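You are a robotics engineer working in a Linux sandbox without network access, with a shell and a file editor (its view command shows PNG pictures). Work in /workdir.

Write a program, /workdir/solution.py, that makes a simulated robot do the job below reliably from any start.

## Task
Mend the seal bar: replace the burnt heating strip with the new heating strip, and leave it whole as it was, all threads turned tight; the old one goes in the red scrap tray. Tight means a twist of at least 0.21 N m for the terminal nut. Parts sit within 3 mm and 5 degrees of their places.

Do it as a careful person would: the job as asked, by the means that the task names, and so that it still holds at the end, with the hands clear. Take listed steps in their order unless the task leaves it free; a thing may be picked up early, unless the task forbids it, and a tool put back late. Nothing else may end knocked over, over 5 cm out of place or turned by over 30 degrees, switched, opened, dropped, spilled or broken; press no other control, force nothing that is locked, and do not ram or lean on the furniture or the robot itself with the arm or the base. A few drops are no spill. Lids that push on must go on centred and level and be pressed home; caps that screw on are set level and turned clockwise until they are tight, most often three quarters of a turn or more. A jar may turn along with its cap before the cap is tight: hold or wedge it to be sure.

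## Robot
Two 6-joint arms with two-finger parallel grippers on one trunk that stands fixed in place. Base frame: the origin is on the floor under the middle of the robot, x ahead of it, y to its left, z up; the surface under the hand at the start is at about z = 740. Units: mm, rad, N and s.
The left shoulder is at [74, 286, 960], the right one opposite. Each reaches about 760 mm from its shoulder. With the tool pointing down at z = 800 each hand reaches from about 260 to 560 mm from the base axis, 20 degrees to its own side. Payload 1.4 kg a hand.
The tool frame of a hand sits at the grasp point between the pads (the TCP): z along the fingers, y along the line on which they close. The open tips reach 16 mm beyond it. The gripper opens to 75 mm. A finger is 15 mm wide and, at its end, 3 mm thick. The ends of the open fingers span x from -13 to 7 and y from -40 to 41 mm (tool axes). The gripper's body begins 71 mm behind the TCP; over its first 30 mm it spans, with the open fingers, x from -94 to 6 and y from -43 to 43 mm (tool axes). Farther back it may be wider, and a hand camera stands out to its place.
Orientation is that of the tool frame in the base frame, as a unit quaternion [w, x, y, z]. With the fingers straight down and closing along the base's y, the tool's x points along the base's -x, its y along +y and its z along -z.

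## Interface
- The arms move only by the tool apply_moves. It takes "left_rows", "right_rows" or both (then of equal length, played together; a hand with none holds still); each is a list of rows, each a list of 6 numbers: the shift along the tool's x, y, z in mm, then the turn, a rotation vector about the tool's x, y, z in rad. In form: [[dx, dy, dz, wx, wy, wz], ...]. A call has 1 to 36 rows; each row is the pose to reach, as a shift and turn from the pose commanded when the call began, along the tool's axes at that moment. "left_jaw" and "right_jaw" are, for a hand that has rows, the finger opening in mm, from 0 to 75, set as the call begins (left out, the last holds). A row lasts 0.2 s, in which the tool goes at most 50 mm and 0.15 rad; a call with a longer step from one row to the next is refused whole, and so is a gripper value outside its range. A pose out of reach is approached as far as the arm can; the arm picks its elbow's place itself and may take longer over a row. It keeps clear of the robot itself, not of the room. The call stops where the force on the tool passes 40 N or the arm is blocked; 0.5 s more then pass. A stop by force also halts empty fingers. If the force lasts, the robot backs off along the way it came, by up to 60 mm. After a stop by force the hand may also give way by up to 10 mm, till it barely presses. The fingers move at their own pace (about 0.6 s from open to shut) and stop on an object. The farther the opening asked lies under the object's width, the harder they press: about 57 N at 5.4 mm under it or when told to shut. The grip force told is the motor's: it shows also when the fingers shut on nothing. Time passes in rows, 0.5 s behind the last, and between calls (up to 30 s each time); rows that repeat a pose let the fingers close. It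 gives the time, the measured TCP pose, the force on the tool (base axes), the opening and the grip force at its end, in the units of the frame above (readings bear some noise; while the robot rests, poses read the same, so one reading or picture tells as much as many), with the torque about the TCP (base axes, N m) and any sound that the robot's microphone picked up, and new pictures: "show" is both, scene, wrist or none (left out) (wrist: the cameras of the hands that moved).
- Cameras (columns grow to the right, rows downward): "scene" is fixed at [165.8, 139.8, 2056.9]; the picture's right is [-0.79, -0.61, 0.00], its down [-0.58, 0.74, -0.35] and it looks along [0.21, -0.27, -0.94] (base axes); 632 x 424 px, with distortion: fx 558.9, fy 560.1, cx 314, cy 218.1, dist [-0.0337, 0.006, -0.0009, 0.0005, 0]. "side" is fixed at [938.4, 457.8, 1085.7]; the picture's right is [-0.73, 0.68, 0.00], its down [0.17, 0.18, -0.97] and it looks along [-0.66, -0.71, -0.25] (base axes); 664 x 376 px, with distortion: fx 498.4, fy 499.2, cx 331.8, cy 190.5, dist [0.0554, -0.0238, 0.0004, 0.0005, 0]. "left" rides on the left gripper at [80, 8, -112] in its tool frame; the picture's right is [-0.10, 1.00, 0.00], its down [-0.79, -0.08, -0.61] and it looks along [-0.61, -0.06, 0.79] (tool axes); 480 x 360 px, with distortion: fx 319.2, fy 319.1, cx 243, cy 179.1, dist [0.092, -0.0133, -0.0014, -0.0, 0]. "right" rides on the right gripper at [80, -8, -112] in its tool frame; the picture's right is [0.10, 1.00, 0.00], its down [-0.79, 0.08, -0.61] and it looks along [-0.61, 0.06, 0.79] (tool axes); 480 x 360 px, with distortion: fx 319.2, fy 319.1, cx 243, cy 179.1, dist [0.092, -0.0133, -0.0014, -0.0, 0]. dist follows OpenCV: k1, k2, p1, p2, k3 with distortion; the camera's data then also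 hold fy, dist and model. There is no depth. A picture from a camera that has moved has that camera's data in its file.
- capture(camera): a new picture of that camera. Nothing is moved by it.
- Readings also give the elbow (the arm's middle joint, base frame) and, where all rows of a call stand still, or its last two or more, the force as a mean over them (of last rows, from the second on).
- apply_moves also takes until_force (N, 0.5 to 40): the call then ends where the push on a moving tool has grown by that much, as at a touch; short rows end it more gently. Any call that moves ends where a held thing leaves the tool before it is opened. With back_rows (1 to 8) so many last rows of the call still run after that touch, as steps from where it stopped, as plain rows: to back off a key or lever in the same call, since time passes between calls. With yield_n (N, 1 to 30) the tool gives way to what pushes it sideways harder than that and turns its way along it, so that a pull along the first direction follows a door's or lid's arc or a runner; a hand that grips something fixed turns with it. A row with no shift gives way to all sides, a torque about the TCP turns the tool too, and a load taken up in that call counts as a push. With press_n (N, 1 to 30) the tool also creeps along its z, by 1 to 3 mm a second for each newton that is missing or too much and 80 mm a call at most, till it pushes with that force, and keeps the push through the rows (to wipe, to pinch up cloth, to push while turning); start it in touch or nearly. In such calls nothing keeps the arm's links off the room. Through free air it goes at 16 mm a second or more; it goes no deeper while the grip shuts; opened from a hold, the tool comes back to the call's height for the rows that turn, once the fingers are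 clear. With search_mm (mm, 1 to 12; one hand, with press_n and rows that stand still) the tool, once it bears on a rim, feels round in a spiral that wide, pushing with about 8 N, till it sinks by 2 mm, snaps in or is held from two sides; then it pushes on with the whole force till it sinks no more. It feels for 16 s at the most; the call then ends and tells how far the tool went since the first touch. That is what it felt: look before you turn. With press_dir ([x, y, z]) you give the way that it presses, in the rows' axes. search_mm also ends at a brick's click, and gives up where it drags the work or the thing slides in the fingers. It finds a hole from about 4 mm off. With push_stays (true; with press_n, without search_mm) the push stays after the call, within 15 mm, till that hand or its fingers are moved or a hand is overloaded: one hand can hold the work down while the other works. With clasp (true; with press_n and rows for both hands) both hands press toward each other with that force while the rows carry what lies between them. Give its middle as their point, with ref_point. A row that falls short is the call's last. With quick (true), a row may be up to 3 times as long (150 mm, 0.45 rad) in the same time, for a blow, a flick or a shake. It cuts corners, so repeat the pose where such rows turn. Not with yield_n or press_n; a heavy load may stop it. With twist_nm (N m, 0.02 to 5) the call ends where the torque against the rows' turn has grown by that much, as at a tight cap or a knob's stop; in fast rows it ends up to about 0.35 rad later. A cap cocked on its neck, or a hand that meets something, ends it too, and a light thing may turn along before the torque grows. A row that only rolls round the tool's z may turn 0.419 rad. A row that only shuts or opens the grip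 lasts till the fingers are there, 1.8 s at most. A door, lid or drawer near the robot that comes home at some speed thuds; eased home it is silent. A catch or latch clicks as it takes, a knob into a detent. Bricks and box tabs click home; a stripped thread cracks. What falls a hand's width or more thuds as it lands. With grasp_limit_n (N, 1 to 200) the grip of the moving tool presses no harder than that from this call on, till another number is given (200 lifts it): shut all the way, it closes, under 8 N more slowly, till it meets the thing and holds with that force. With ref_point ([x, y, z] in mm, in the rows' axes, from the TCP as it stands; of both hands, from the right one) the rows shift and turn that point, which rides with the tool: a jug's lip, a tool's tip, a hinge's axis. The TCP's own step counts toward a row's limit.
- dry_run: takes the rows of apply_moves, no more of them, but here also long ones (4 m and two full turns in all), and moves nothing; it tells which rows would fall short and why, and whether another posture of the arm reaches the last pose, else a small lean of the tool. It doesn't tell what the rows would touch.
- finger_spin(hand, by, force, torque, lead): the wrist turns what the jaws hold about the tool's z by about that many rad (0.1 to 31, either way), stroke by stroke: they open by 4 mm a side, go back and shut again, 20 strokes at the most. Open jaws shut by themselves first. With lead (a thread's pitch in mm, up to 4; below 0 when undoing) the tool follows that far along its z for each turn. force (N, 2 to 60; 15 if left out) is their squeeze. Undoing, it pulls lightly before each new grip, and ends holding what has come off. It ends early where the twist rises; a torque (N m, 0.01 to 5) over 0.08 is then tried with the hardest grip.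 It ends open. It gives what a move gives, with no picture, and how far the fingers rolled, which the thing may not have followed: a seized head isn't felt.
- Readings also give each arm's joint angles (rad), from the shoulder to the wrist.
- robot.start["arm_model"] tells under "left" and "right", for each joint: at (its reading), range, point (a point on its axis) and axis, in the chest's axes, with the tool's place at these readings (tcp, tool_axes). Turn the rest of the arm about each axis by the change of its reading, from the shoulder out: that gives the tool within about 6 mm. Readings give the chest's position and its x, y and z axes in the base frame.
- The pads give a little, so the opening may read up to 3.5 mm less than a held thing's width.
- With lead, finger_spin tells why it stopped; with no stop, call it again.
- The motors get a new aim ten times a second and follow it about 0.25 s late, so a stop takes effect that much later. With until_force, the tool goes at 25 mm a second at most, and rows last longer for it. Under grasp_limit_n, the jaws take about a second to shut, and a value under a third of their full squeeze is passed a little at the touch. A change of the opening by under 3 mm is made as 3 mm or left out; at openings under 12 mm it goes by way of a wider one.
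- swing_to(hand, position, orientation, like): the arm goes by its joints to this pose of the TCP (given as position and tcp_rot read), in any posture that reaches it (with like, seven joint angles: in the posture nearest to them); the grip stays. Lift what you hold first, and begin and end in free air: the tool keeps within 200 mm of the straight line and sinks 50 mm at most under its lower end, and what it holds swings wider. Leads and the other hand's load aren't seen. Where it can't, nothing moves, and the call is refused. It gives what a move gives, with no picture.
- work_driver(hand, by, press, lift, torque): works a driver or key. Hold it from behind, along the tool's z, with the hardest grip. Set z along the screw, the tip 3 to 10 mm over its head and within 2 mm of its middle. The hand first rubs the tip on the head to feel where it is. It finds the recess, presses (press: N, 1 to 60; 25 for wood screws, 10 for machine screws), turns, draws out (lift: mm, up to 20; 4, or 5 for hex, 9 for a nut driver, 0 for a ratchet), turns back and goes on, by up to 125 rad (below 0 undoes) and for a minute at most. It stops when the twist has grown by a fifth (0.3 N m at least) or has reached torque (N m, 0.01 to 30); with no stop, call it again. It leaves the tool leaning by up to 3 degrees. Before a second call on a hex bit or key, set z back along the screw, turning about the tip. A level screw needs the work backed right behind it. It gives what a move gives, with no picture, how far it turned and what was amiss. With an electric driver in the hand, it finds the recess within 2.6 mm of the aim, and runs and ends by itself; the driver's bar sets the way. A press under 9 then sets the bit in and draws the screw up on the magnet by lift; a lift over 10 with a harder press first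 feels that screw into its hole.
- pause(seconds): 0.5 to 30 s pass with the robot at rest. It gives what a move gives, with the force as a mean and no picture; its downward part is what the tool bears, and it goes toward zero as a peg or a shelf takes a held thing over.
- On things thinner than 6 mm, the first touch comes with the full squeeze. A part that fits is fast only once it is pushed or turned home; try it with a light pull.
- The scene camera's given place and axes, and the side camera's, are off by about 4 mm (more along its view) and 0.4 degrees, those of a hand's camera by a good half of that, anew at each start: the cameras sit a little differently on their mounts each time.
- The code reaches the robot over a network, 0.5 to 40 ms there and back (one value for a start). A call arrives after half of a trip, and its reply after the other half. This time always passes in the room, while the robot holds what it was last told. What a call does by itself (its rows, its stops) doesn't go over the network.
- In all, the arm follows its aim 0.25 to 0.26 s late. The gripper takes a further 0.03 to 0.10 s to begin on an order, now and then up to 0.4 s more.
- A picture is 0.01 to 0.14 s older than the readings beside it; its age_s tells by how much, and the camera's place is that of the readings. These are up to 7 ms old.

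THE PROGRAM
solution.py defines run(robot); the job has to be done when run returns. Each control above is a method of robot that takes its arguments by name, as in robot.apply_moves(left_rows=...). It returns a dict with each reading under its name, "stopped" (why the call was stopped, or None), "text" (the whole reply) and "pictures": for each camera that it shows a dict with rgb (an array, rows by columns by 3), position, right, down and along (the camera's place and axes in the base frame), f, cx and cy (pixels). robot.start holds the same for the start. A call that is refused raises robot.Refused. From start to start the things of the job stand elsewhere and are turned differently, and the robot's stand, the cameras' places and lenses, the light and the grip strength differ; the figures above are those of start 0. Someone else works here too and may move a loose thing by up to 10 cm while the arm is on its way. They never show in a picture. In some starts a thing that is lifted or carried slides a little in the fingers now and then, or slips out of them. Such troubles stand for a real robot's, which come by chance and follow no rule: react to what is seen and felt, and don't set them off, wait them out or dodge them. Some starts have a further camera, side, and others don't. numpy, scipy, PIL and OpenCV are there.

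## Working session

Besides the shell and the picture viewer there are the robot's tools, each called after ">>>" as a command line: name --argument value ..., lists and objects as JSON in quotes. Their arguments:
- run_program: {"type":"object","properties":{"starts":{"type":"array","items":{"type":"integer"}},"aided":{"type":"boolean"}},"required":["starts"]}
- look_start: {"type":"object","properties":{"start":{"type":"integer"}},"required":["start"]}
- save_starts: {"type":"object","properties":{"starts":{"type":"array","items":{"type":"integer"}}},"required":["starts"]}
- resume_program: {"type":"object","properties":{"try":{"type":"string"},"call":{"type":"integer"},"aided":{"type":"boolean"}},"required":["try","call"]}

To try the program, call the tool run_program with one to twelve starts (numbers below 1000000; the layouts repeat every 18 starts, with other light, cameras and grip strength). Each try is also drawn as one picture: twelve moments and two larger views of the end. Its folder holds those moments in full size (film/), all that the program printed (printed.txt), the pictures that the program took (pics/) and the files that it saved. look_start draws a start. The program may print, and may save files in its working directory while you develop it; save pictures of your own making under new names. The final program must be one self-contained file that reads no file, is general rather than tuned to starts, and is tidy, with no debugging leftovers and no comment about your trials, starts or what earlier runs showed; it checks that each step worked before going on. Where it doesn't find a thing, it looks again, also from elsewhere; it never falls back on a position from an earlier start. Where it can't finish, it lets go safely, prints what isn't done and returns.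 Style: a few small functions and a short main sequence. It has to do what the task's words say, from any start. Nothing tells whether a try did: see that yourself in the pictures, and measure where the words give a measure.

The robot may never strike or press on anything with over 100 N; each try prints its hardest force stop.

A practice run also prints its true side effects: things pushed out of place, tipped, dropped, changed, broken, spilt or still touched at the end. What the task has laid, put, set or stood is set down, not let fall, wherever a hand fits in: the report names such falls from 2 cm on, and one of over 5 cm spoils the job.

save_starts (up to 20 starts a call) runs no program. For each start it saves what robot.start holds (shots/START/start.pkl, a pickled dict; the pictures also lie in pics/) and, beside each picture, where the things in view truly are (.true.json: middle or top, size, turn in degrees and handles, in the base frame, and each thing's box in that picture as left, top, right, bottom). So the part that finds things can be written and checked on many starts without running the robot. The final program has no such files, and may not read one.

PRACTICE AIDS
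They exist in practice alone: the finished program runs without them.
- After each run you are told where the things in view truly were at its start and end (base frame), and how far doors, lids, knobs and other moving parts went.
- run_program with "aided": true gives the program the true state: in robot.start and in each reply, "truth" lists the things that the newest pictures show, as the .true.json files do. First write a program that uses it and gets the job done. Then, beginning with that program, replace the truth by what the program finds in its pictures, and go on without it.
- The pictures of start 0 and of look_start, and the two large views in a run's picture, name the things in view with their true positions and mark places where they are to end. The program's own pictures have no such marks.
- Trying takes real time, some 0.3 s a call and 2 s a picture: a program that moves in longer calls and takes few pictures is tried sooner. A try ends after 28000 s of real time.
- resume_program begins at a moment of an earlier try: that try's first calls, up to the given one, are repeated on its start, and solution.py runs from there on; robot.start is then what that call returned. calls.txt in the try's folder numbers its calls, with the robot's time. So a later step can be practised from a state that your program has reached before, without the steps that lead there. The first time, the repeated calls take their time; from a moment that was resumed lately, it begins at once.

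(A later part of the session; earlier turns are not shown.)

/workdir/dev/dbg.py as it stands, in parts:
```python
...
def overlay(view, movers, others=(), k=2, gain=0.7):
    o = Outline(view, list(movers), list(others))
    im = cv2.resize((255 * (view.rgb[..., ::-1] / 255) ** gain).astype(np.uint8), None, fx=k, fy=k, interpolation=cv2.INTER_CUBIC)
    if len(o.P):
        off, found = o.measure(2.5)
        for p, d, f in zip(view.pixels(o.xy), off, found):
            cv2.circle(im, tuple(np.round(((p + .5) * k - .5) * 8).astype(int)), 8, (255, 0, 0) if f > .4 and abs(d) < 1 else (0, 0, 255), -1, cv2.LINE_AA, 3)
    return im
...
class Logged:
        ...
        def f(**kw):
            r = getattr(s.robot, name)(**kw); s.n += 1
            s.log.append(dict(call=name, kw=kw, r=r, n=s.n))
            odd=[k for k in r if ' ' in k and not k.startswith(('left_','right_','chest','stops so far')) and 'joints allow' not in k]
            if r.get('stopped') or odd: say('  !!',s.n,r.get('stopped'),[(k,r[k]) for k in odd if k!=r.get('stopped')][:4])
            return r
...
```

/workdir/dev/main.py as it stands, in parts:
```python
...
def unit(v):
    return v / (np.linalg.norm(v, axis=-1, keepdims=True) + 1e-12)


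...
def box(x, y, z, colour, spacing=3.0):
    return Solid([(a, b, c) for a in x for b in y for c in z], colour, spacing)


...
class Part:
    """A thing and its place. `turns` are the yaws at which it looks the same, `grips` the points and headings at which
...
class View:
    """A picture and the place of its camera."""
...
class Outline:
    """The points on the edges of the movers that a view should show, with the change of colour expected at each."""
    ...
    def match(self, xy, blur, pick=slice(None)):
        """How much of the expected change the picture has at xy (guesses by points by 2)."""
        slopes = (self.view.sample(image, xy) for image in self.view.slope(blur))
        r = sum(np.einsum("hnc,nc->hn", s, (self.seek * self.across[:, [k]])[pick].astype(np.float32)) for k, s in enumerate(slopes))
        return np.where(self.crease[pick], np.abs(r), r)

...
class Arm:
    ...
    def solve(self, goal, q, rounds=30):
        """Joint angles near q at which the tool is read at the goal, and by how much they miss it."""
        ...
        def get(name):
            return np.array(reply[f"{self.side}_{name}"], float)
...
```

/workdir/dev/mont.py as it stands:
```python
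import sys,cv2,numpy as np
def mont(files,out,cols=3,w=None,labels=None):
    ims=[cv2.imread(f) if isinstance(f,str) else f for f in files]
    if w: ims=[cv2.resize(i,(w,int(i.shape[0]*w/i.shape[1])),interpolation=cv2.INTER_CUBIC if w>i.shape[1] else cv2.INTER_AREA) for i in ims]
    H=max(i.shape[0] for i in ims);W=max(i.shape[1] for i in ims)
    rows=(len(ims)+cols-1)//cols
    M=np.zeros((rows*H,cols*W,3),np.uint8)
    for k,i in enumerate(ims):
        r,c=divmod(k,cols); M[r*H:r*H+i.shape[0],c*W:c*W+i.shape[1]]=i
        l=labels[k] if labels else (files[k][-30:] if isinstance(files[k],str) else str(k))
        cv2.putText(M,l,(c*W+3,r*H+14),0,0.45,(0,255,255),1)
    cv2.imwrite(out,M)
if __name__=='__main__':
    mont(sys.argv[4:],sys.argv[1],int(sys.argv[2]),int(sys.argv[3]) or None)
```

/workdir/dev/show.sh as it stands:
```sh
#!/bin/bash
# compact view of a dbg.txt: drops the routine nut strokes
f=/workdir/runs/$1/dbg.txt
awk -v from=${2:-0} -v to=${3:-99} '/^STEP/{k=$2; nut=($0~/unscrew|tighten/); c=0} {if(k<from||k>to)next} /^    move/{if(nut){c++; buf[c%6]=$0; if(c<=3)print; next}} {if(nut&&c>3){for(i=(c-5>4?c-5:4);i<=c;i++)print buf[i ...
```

```bash
cd /workdir; dev/show.sh 018_start4 | grep -v truth | head -40;  python dev/mont.py view/a.png 3 640 $(ls runs/018_start4/ov_* | tail -4) $(ls runs/018_start4/pics/*scene* | tail -2 | grep png)  runs/018_start4/film/11*
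```

```text
STEP 7 take off the cover n=161 t=449
  plan 0.0s right lean 0 grip [-121.2    0.    18.7] to [ 490.2 -206.4  754. ] 47
  look 164  | jig 0.86 arm(0.1 -0.1 -0.0|-0.0 -0.0 0.0) | seal bar 0.64 -0.0 0.0 0.0 -0.0° | cover 0.70 1.4 -1.3 0.0 -0.1°
  look 166  | jig 0.76 arm(0.2 -0.4 0.1|-0.1 -0.0 -0.0) | seal bar 0.59 -0.0 0.0 0.0 0.0° | cover 0.76 -0.3 -0.5 0.0 -0.1°
    move 167 r (-0.2 -0.4 -0.5|0.0 -0.0 -0.2) F [ 0.  -0.3  0.6] M 0.00 jaw 38.2
    move 168 r  F [-1.5  0.4  1.2] M 0.03 jaw 21.0
    move 169 r (-1.5 -0.3 -0.5|-0.2 0.4 -0.0) F [-0.5 -0.7 -1.8] M -0.01 jaw 21.0
  look 170  | jig 0.84 arm(0.1 -0.0 -0.0|-0.0 -0.0 -0.1) | seal bar 0.65 0.1 -0.2 0.0 0.0° | load 0.59 0.61 (-0.1 -0.1 0.1|-0.0 -0.1 0.0) at [-145.7   -0.2   89.5] far [142.3  -2.2  87.8]
  look 173  | jig 0.69 arm(1.3 0.2 2.3|0.1 -0.3 -0.2) | seal bar 0.55 0.1 -0.0 0.0 0.2° | strip res 0.89 0.7 -0.5 0.0 0.2° | load 0.55 0.56 (0.1 -0.0 0.0|-0.0 -0.1 0.1)
    move 174 r (1.8 0.4 5.0|-0.1 -0.3 0.1) F [0.4 0.7 3.8] M 0.03 jaw 20.8
  look 177  | jig 0.65 arm(0.4 -0.0 0.2|0.0 -0.1 0.1) | seal bar 0.50 0.1 -0.1 0.0 0.1° | cover 0.56 1.1 0.5 0.0 0.3°
STEP 8 scrap the burnt strip n=177 t=0
  plan 0.1s right lean 0 grip [38.8  0.  11.7] to [ 225.9 -105.3  745. ] 38
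  look 180  | jig 0.77 arm(0.8 0.7 0.0|0.1 -0.2 0.3) | seal bar 0.56 0.2 -0.2 0.0 -0.1° | burnt str 0.83 0.7 -0.5 0.0 -0.1°
  look 182  | jig 0.82 arm(-0.0 0.1 -0.1|0.0 0.0 -0.1) | seal bar 0.76 0.1 0.1 0.0 -0.0° | burnt str 0.86 0.2 0.5 0.0 -0.0°
    move 183 r (0.1 -0.1 0.4|-0.1 0.1 -0.3) F [ 0.1 -0.1  0.4] M 0.01 jaw 29.8
    move 184 r  F [-0.2 -0.5  0.4] M 0.04 jaw 13.0
    move 185 r (1.2 0.4 -0.8|0.0 -0.3 0.1) F [ 2.3  1.3 -1.7] M -0.01 jaw 13.0
  look 186  | jig 0.79 arm(-0.2 -0.1 -0.2|-0.0 0.0 -0.2) | seal bar 0.84 0.3 -0.4 0.0 -0.2° | load 0.92 0.92 (-0.0 0.0 0.1|-0.0 -0.0 -0.1) at [ 1.4  0.5 88.7]
  search scrap tray 0.52 [ 225.8 -105.3  740. ] 38.5
  search scrap tray 0.51 [ 225.9 -105.6  740. ] 38.3
Traceback (most recent call last):
  File "/workdir/dev/dbg.py", line 110, in go
    step(*parts)
    ~~~~^^^^^^^^
  File "/workdir/dev/main.py", line 839, in scrap
    self.transfer(self.old, self.tray, [flat(z=5) @ turn for turn in self.old.turns])
    ~~~~~~~~~~~~~^^^^^^^^^^^^^^^^^^^^^^^^^^^^^^^^^^^^^^^^^^^^^^^^^^^^^^^^^^^^^^^^^^^^
  File "/workdir/dev/main.py", line 825, in transfer
    self.put(arm, support, place)
    ~~~~~~~~^^^^^^^^^^^^^^^^^^^^^
  File "/workdir/dev/main.py", line 772, in put
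    self.find([self.tray], self.tray.place)
    ~~~~~~~~~^^^^^^^^^^^^^^^^^^^^^^^^^^^^^^
  File "/workdir/dev/main.py", line 663, in find
    raise Mishap(f"the {movers[0].name} is not to be seen")
main.Mishap: the scrap tray is not to be seen
```

View /workdir/view/a.png

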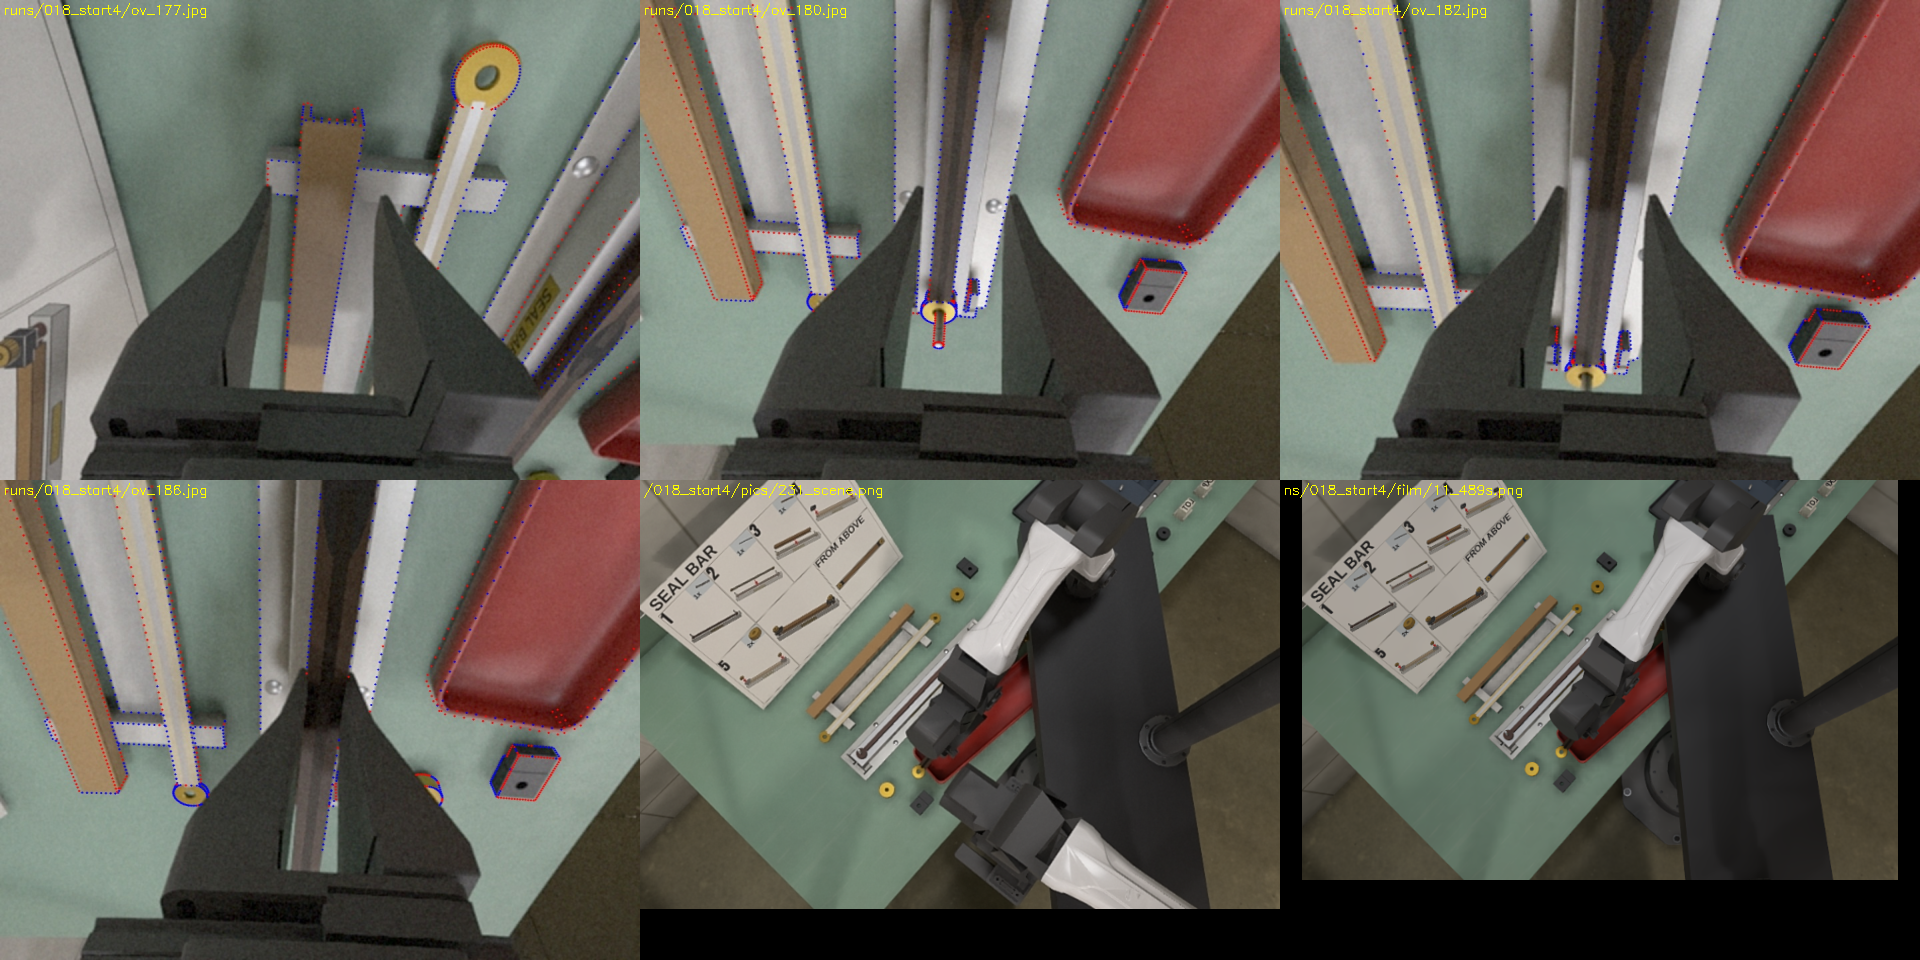

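```bash
cd /workdir/dev && python - <<'E'
from dbg import *
log=pickle.load(open('../runs/018_start4/log.pkl','rb'))
for l in log:
    if l['n'] in (185,187): print(l['n'],l['call'],np.array(l['kw'].get('right_rows'))[[0,-1]],len(l['kw'].get('right_rows')),'\n',l['r']['text'][:1200], [k for k in l['r']])
E
```

```text
185 apply_moves [[ -6.   -1.4 -19.6   0.   -0.    0. ]
 [ -2.9  -2.7 -67.1   0.   -0.    0. ]] 8 
 t: 478.4
left_position: [246.1, 298.8, 1004.9]
left_tcp_rot: [0.0, -0.003, 1.0, -0.004]
left_ft_force: [-1.0, 0.2, -0.6]
left_moment: [0.01, -0.01, 0.01]
left_opening: 75.0
left_grasp_force: 0.1
left_joint angles: [-0.002, -0.155, 0.0, 1.869, 1.428, 1.562, 0.005]
left_elbow: [39.0, 299.8, 1221.1]
right_position: [402.4, -104.3, 841.3]
right_tcp_rot: [-0.004, -0.419, 0.908, -0.008]
right_ft_force: [2.3, 1.3, -1.7]
right_moment: [0.02, 0.0, -0.01]
right_opening: 13.0
right_grasp_force: 50.6
right_joint angles: [0.559, 0.738, 0.0, 1.374, 1.04, 1.585, -0.305]
right_elbow: [227.1, -195.2, 1155.1]
right joints allow a turn about the tool's z of: [2.443, -1.745]
chest position: [-0.0, -0.0, 959.9]
chest axes: [[1.0, 0.0, 0.0], [0.0, 1.0, 0.0], [0.0, 0.0, 1.0]] ['stopped', 'text', 't', 'left_position', 'left_tcp_rot', 'left_ft_force', 'left_moment', 'left_opening', 'left_grasp_force', 'left_joint angles', 'left_elbow', 'right_position', 'right_tcp_rot', 'right_ft_force', 'right_moment', 'right_opening', 'right_grasp_force', 'right_joint angles', 'right_elbow', "right joints allow a turn about the tool's z of", 'chest position', 'chest axes', 'truth', 'pictures']
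187 apply_moves [[ 12.4  32.4   3.6   0.   -0.    0. ]
 [ 83.  130.1   2.4   0.   -0.    0.1]] 5 
 t: 480.3
left_position: [246.1, 298.8, 1004.9]
left_tcp_rot: [0.0, -0.003, 1.0, -0.004]
left_ft_force: [0.0, -0.1, -0.6]
left_moment: [-0.02, -0.04, 0.02]
left_opening: 75.0
left_grasp_force: 0.1
left_joint angles: [-0.002, -0.155, 0.0, 1.869, 1.428, 1.562, 0.005]
left_elbow: [39.0, 299.8, 1221.1]
right_position: [297.0, -61.7, 850.6]
right_tcp_rot: [0.098, -0.411, 0.907, -0.006]
right_ft_force: [7.5, 0.8, 1.3]
right_moment: [-0.03, 0.03, 1.08]
right_opening: 14.4
right_grasp_force: 50.4
right_joint angles: [0.834, 0.356, 0.0, 1.922, 0.689, 1.658, -0.024]
right_elbow: [135.2, -217.0, 1207.9]
right joints allow a turn about the tool's z of: [1.92, -2.269]
chest position: [-0.0, -0.0, 959.9]
chest axes: [[1.0, 0.0, 0.0], [0.0, 1.0, 0.0], [0.0, 0.0, 1.0]] ['stopped', 'text', 't', 'left_position', 'left_tcp_rot', 'left_ft_force', 'left_moment', 'left_opening', 'left_grasp_force', 'left_joint angles', 'left_elbow', 'right_position', 'right_tcp_rot', 'right_ft_force', 'right_moment', 'right_opening', 'right_grasp_force', 'right_joint angles', 'right_elbow', "right joints allow a turn about the tool's z of", 'chest position', 'chest axes', 'truth', 'pictures']
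```

```bash
cd /workdir/dev && python - <<'E'
from dbg import *
ims=[]
for s in range(18):
    st=pickle.load(open(f'../shots/{s}/start.pkl','rb'))
    if 'side' in st['pictures']:
        print(s,st['pictures']['side']['position'],st['chest position'])
        if s in (0,2,4,7,17,3,5) : 
            im=(255*(st['pictures']['side']['rgb'][...,::-1]/255)**.55).astype(np.uint8);cv2.putText(im,str(s),(5,20),0,.7,(0,255,255));ims.append(cv2.resize(im,(960,544),interpolation=cv2.INTER_CUBIC))
ims=ims[:4]+[ims[0]*0]*(4-len(ims))
cv2.imwrite('../view/a.png',np.vstack([np.hstack(ims[:2]),np.hstack(ims[2:4])]))
E
```

```text
0 [ 938.4  457.8 1085.7] [-0.0, 0.0, 959.8]
1 [1080.4  204.8 1240.3] [-0.3, 0.1, 959.9]
2 [ 929.9  568.1 1237.1] [0.2, -0.1, 959.8]
3 [ 947.5  781.8 1199.6] [-0.0, 0.1, 960.0]
4 [ 905.5  983.8 1310.2] [-0.0, -0.0, 959.9]
5 [-130.5 -974.9 1398.4] [0.1, 0.0, 960.0]
6 [ 931.6  490.6 1165.8] [-0.0, 0.2, 959.9]
7 [ 273.   738.7 1112.9] [-0.0, 0.0, 959.9]
8 [ 658.9  700.8 1245.1] [-0.1, -0.0, 959.9]
9 [1066.9  183.3 1258.3] [-0.0, 0.1, 959.8]
10 [   18.8 -1136.6  1187.2] [-0.0, -0.2, 959.8]
11 [ 778.9  578.6 1210.8] [0.2, 0.2, 960.1]
12 [ 361.5  772.3 1114.6] [-0.0, 0.1, 960.1]
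13 [ 409.5  686.4 1119. ] [0.1, -0.1, 959.9]
14 [1323.7  568.5 1309. ] [0.1, -0.1, 960.1]
15 [ 446.6  760.2 1061.2] [-0.1, -0.1, 960.1]
16 [ 854.9  899.  1265.9] [-0.0, -0.2, 960.1]
17 [1360.9  525.3 1307. ] [-0.1, -0.0, 960.1]
```

View /workdir/view/a.png

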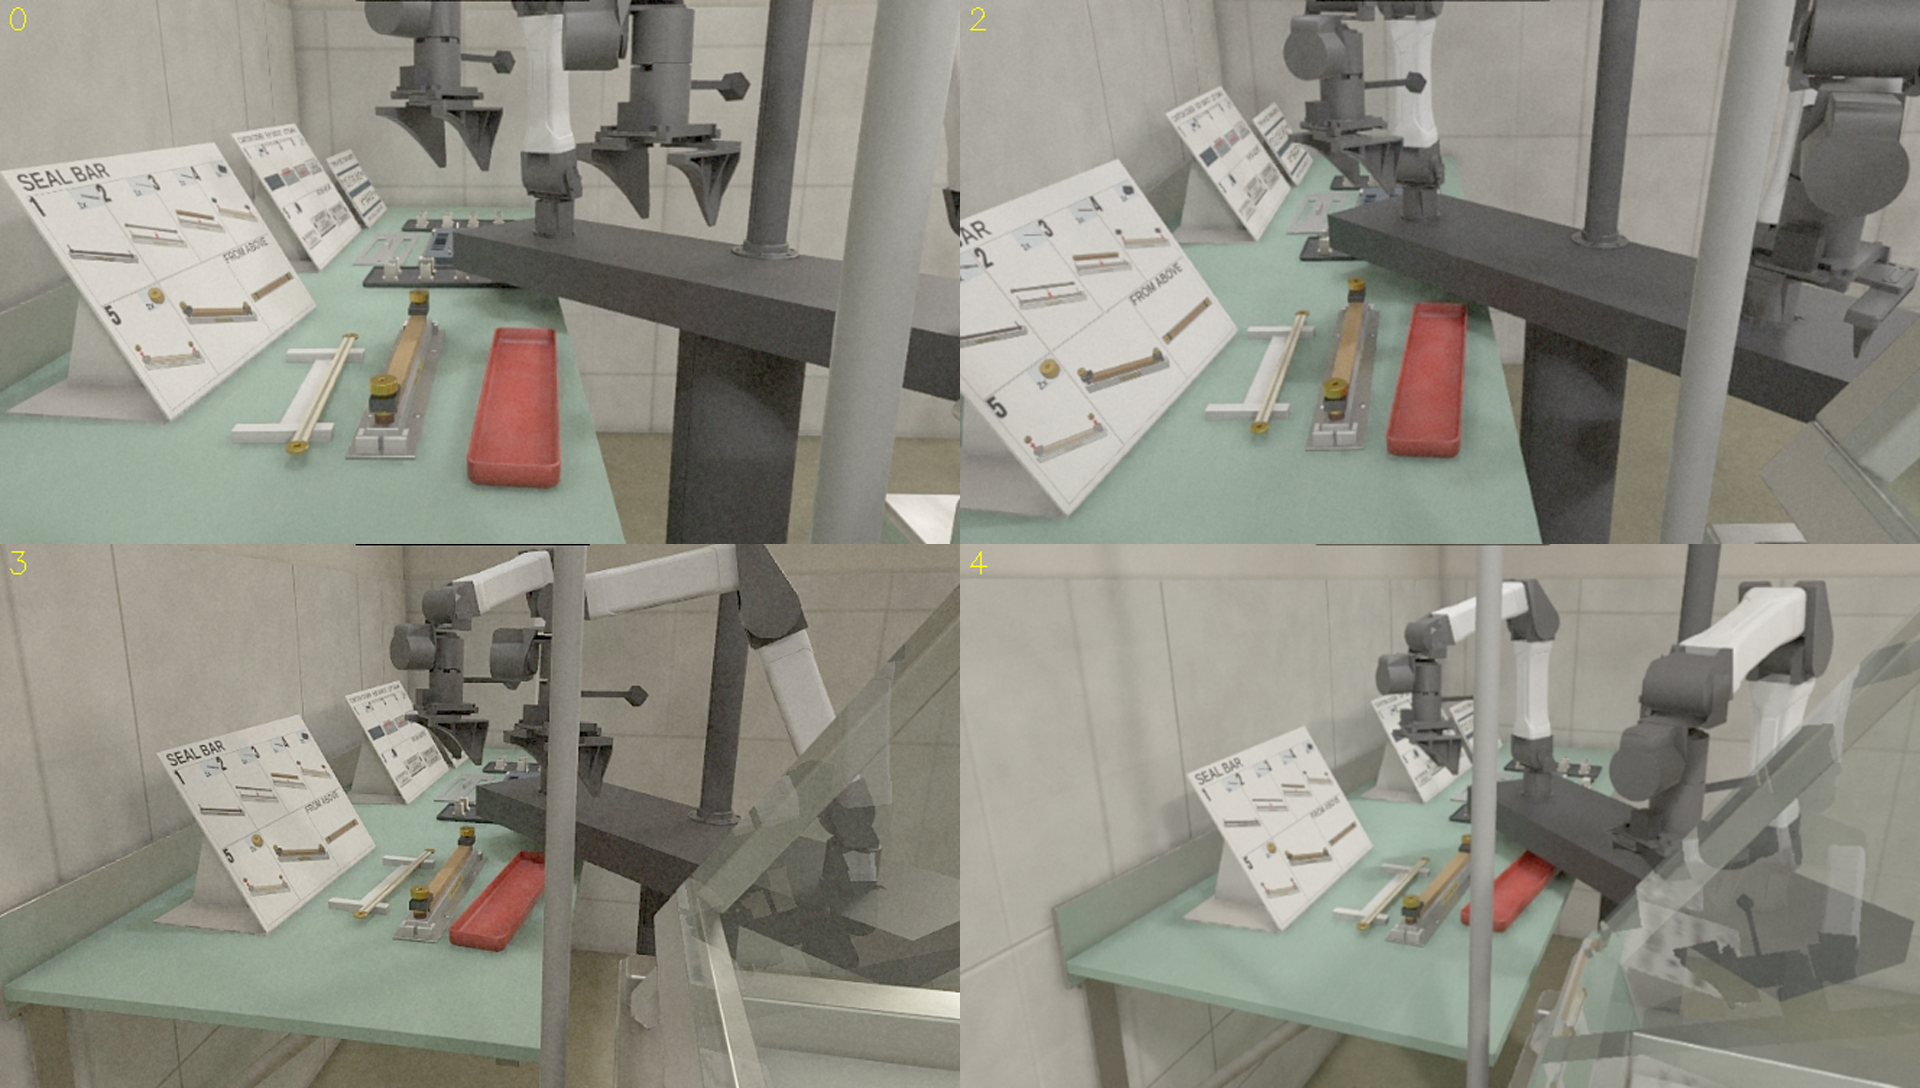

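```bash
cd /workdir/dev && python - <<'E'
from dbg import *
def ray(s,u,v):
    p=pickle.load(open(f'../shots/{s}/start.pkl','rb'))['pictures']['side'];k=960/p['rgb'].shape[1];ky=544/p['rgb'].shape[0]
    K=np.array([[p['f'],0,p['cx']],[0,p['fy'],p['cy']],[0,0,1]])
    xy=cv2.undistortPoints(np.array([[[u/k,v/ky]]],float),K,np.array(p['dist']))[0,0];T=View(p).place
    return T[:3,3],unit(T[:3,:3]@np.r_[xy,1])
def tri(*rs):
    A=sum(np.eye(3)-np.outer(d,d) for o,d in rs);return np.linalg.solve(A,sum((np.eye(3)-np.outer(d,d))@o for o,d in rs))
print(tri(ray(0,453,233),ray(2,370,214),ray(3,478,242),ray(4,513,239)))
print(tri(ray(0,453,276),ray(2,372,254),ray(3,478,271)))
for s,u,v in (0,830,312),(0,830,368),(2,715,322),(2,712,375),(3,680,313),(3,680,354):
    o,d=ray(s,u,v);print(s,o+d*(140-o[0])/d[0])
import json
for s in range(18):
    t={x['name']:x for x in json.load(open([f'../shots/{s}/pics/'+f for f in sorted(__import__('os').listdir(f'../shots/{s}/pics')) if f.endswith('scene.true.json')][0]))}
    r=t.get('red scrap tray');b=t.get('seal bar')
    if r: 
        c=np.array(r['centre'][:2]);a=np.radians(r['yaw']);d=np.array([np.cos(a),np.sin(a)]);d*=np.sign(d[0]+.2*d[1])
        print(s,c,r['yaw'],'strip ends',c-169*d,c+169*d,b and b['centre'])
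E
```

```text
[ 125.3 -473.7  846.1]
[ 169.3 -418.2  792.1]
0 [140.  165.3 848.2]
0 [140.  172.5 785.3]
2 [140.  224.7 847.9]
2 [140.  229.8 775.3]
3 [140.   93.1 857.7]
3 [140.   99.  794.8]Traceback (most recent call last):
  File "<stdin>", line 15, in <module>
TypeError: string indices must be integers, not 'str'
```

```bash
cd /workdir/dev && cat > t20.py <<'E'
from dbg import *
import json,glob
ims=[]
X,Y,Z0,Z1=map(float,sys.argv[1:5])
beam=Part('beam',[box((-X,X),(-Y,Y),(Z0,Z1),(50,50,52),10)],np.eye(4))
for s,c in (0,'side'),(10,'side'),(7,'side'),(13,'side'),(4,'scene'),(5,'side'):
    v=View(pickle.load(open(f'../shots/{s}/start.pkl','rb'))['pictures'][c])
    ims.append(cv2.resize(overlay(v,[beam],[],k=2,gain=.5),(960,560),interpolation=cv2.INTER_AREA))
cv2.imwrite('../view/a.png',np.vstack([np.hstack(ims[i:i+2]) for i in (0,2,4)]))
for s in range(18):
    j=json.load(open(glob.glob(f'../shots/{s}/pics/*scene.true.json')[0]));j=j if isinstance(j,list) else [v for v in j.values() if isinstance(v,list)][0]
    t={x['name']:x for x in j}
    r=t.get('red scrap tray');b=t.get('seal bar')
    if r: 
        c=np.array(r['centre'][:2]);a=np.radians(r['yaw']);d=np.array([np.cos(a),np.sin(a)]);d*=np.sign(d[0]+.3*d[1])
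        print(s,c,r['yaw'],'strip ends',c-169*d,c+169*d,b and b['centre'])
E
python t20.py 140 450 790 850
```

```text
0 [377. -72.] -139.0 strip ends [ 249.5 -182.9] [504.5  38.9] [439.0, -206.0, 775.0]
1 [342.  28.] -135.0 strip ends [222.5 -91.5] [461.5 147.5] [439.0, -64.0, 775.0]
2 [300. -38.] -140.0 strip ends [ 170.5 -146.6] [429.5  70.6] [368.0, -135.0, 775.0]
3 [ 294. -117.] -142.0 strip ends [ 160.8 -221. ] [427.2 -13. ] [368.0, -206.0, 775.0]
4 [ 215. -108.] -142.0 strip ends [  81.8 -212. ] [348.2  -4. ] [368.0, -135.0, 775.0]
5 [238.  -4.] -79.0 strip ends [ 270.2 -169.9] [205.8 161.9] [356.0, 115.0, 775.0]
6 [457.   7.] -137.0 strip ends [ 333.4 -108.3] [580.6 122.3] None
7 [362.  19.] -142.0 strip ends [228.8 -85. ] [495.2 123. ] [368.0, -135.0, 775.0]
8 [409.  74.] -138.0 strip ends [283.4 -39.1] [534.6 187.1] [439.0, -64.0, 775.0]
9 [343. -47.] -142.0 strip ends [ 209.8 -151. ] [476.2  57. ] [368.0, -206.0, 775.0]
10 [296. -76.] -90.0 strip ends [ 296. -245.] [296.  93.] [406.0, -35.0, 775.0]
11 [276. -32.] -132.0 strip ends [ 162.9 -157.6] [389.1  93.6] [439.0, -64.0, 775.0]
12 [370. -81.] -90.0 strip ends [ 370. -250.] [370.  88.] [506.0, -35.0, 775.0]
13 [ 316. -110.] -131.0 strip ends [ 205.1 -237.5] [426.9  17.5] [439.0, -135.0, 775.0]
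14 [326. -19.] -140.0 strip ends [ 196.5 -127.6] [455.5  89.6] [439.0, -64.0, 775.0]
15 [456.  -1.] -130.0 strip ends [ 347.4 -130.5] [564.6 128.5] [474.0, -171.0, 775.0]
16 [359. -60.] -137.0 strip ends [ 235.4 -175.3] [482.6  55.3] [368.0, -206.0, 775.0]
17 [309. -32.] -131.0 strip ends [ 198.1 -159.5] [419.9  95.5] [368.0, -135.0, 775.0]
```

View /workdir/view/a.png

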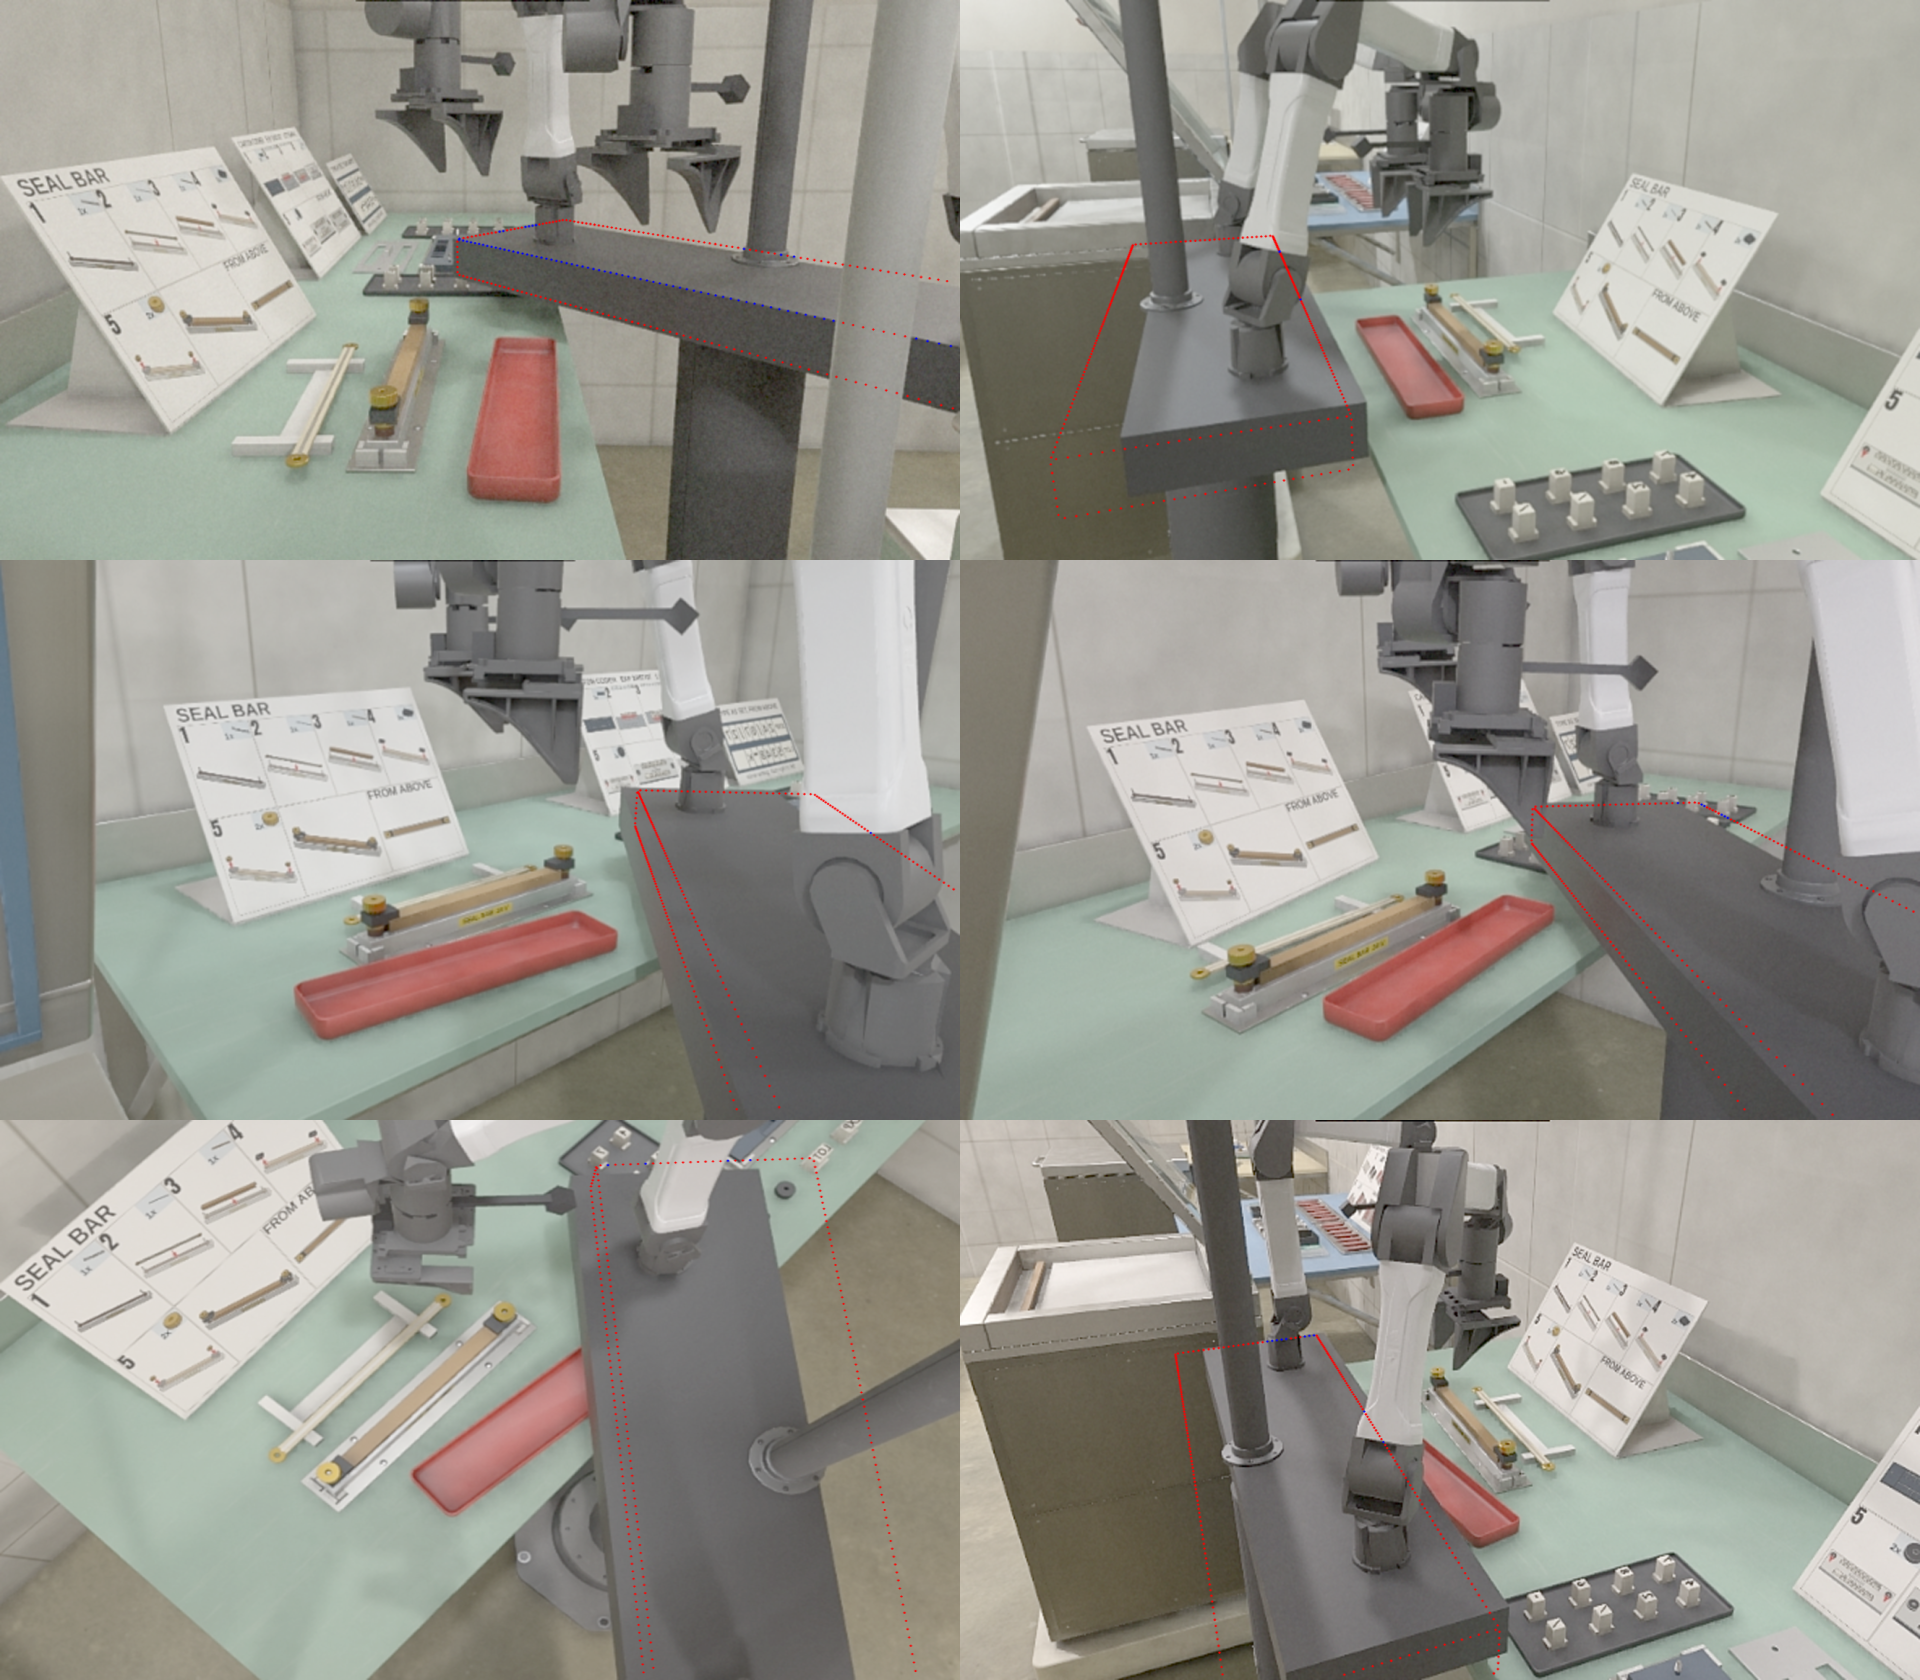

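```bash
cd /workdir/dev && cat > t20.py <<'E'
from dbg import *
from scipy.optimize import minimize
vs=[View(pickle.load(open(f'../shots/{s}/start.pkl','rb'))['pictures']['side']) for s in (0,10,7,13,5,1,6,9,15,12,2,8)]
def beam(p): return Part('beam',[box((p[1],p[0]),(-p[2],p[2]),(p[3],p[4]),(50,50,52),8)],np.eye(4))
def score(p,blur):
    t=0
    for v in vs:
        o=Outline(v,[beam(p)],[]);r=np.tanh(o.match(o.xy[None],blur)[0]);t+=r@o.weight/o.weight.sum()
    return -t/len(vs)
p=np.array([160,-75,430,790,850.])
for b in 3,1.5:
    r=minimize(score,p,(b,),'Nelder-Mead',options=dict(initial_simplex=p+np.r_[np.zeros((1,5)),8*np.eye(5)],xatol=.3,fatol=1e-3));p=r.x;print(p,r.fun)
ims=[cv2.resize(overlay(v,[beam(p)],[],k=2,gain=.5),(960,560),interpolation=cv2.INTER_AREA) for v in vs[:2]]
cv2.imwrite('../view/a.png',np.hstack(ims))
E
python t20.py
```

```text
[162.4 -69.7 432.7 791.7 859.5] -0.3902338507536262
[158.7 -71.2 435.2 792.9 858.4] -0.29703774157241064
```

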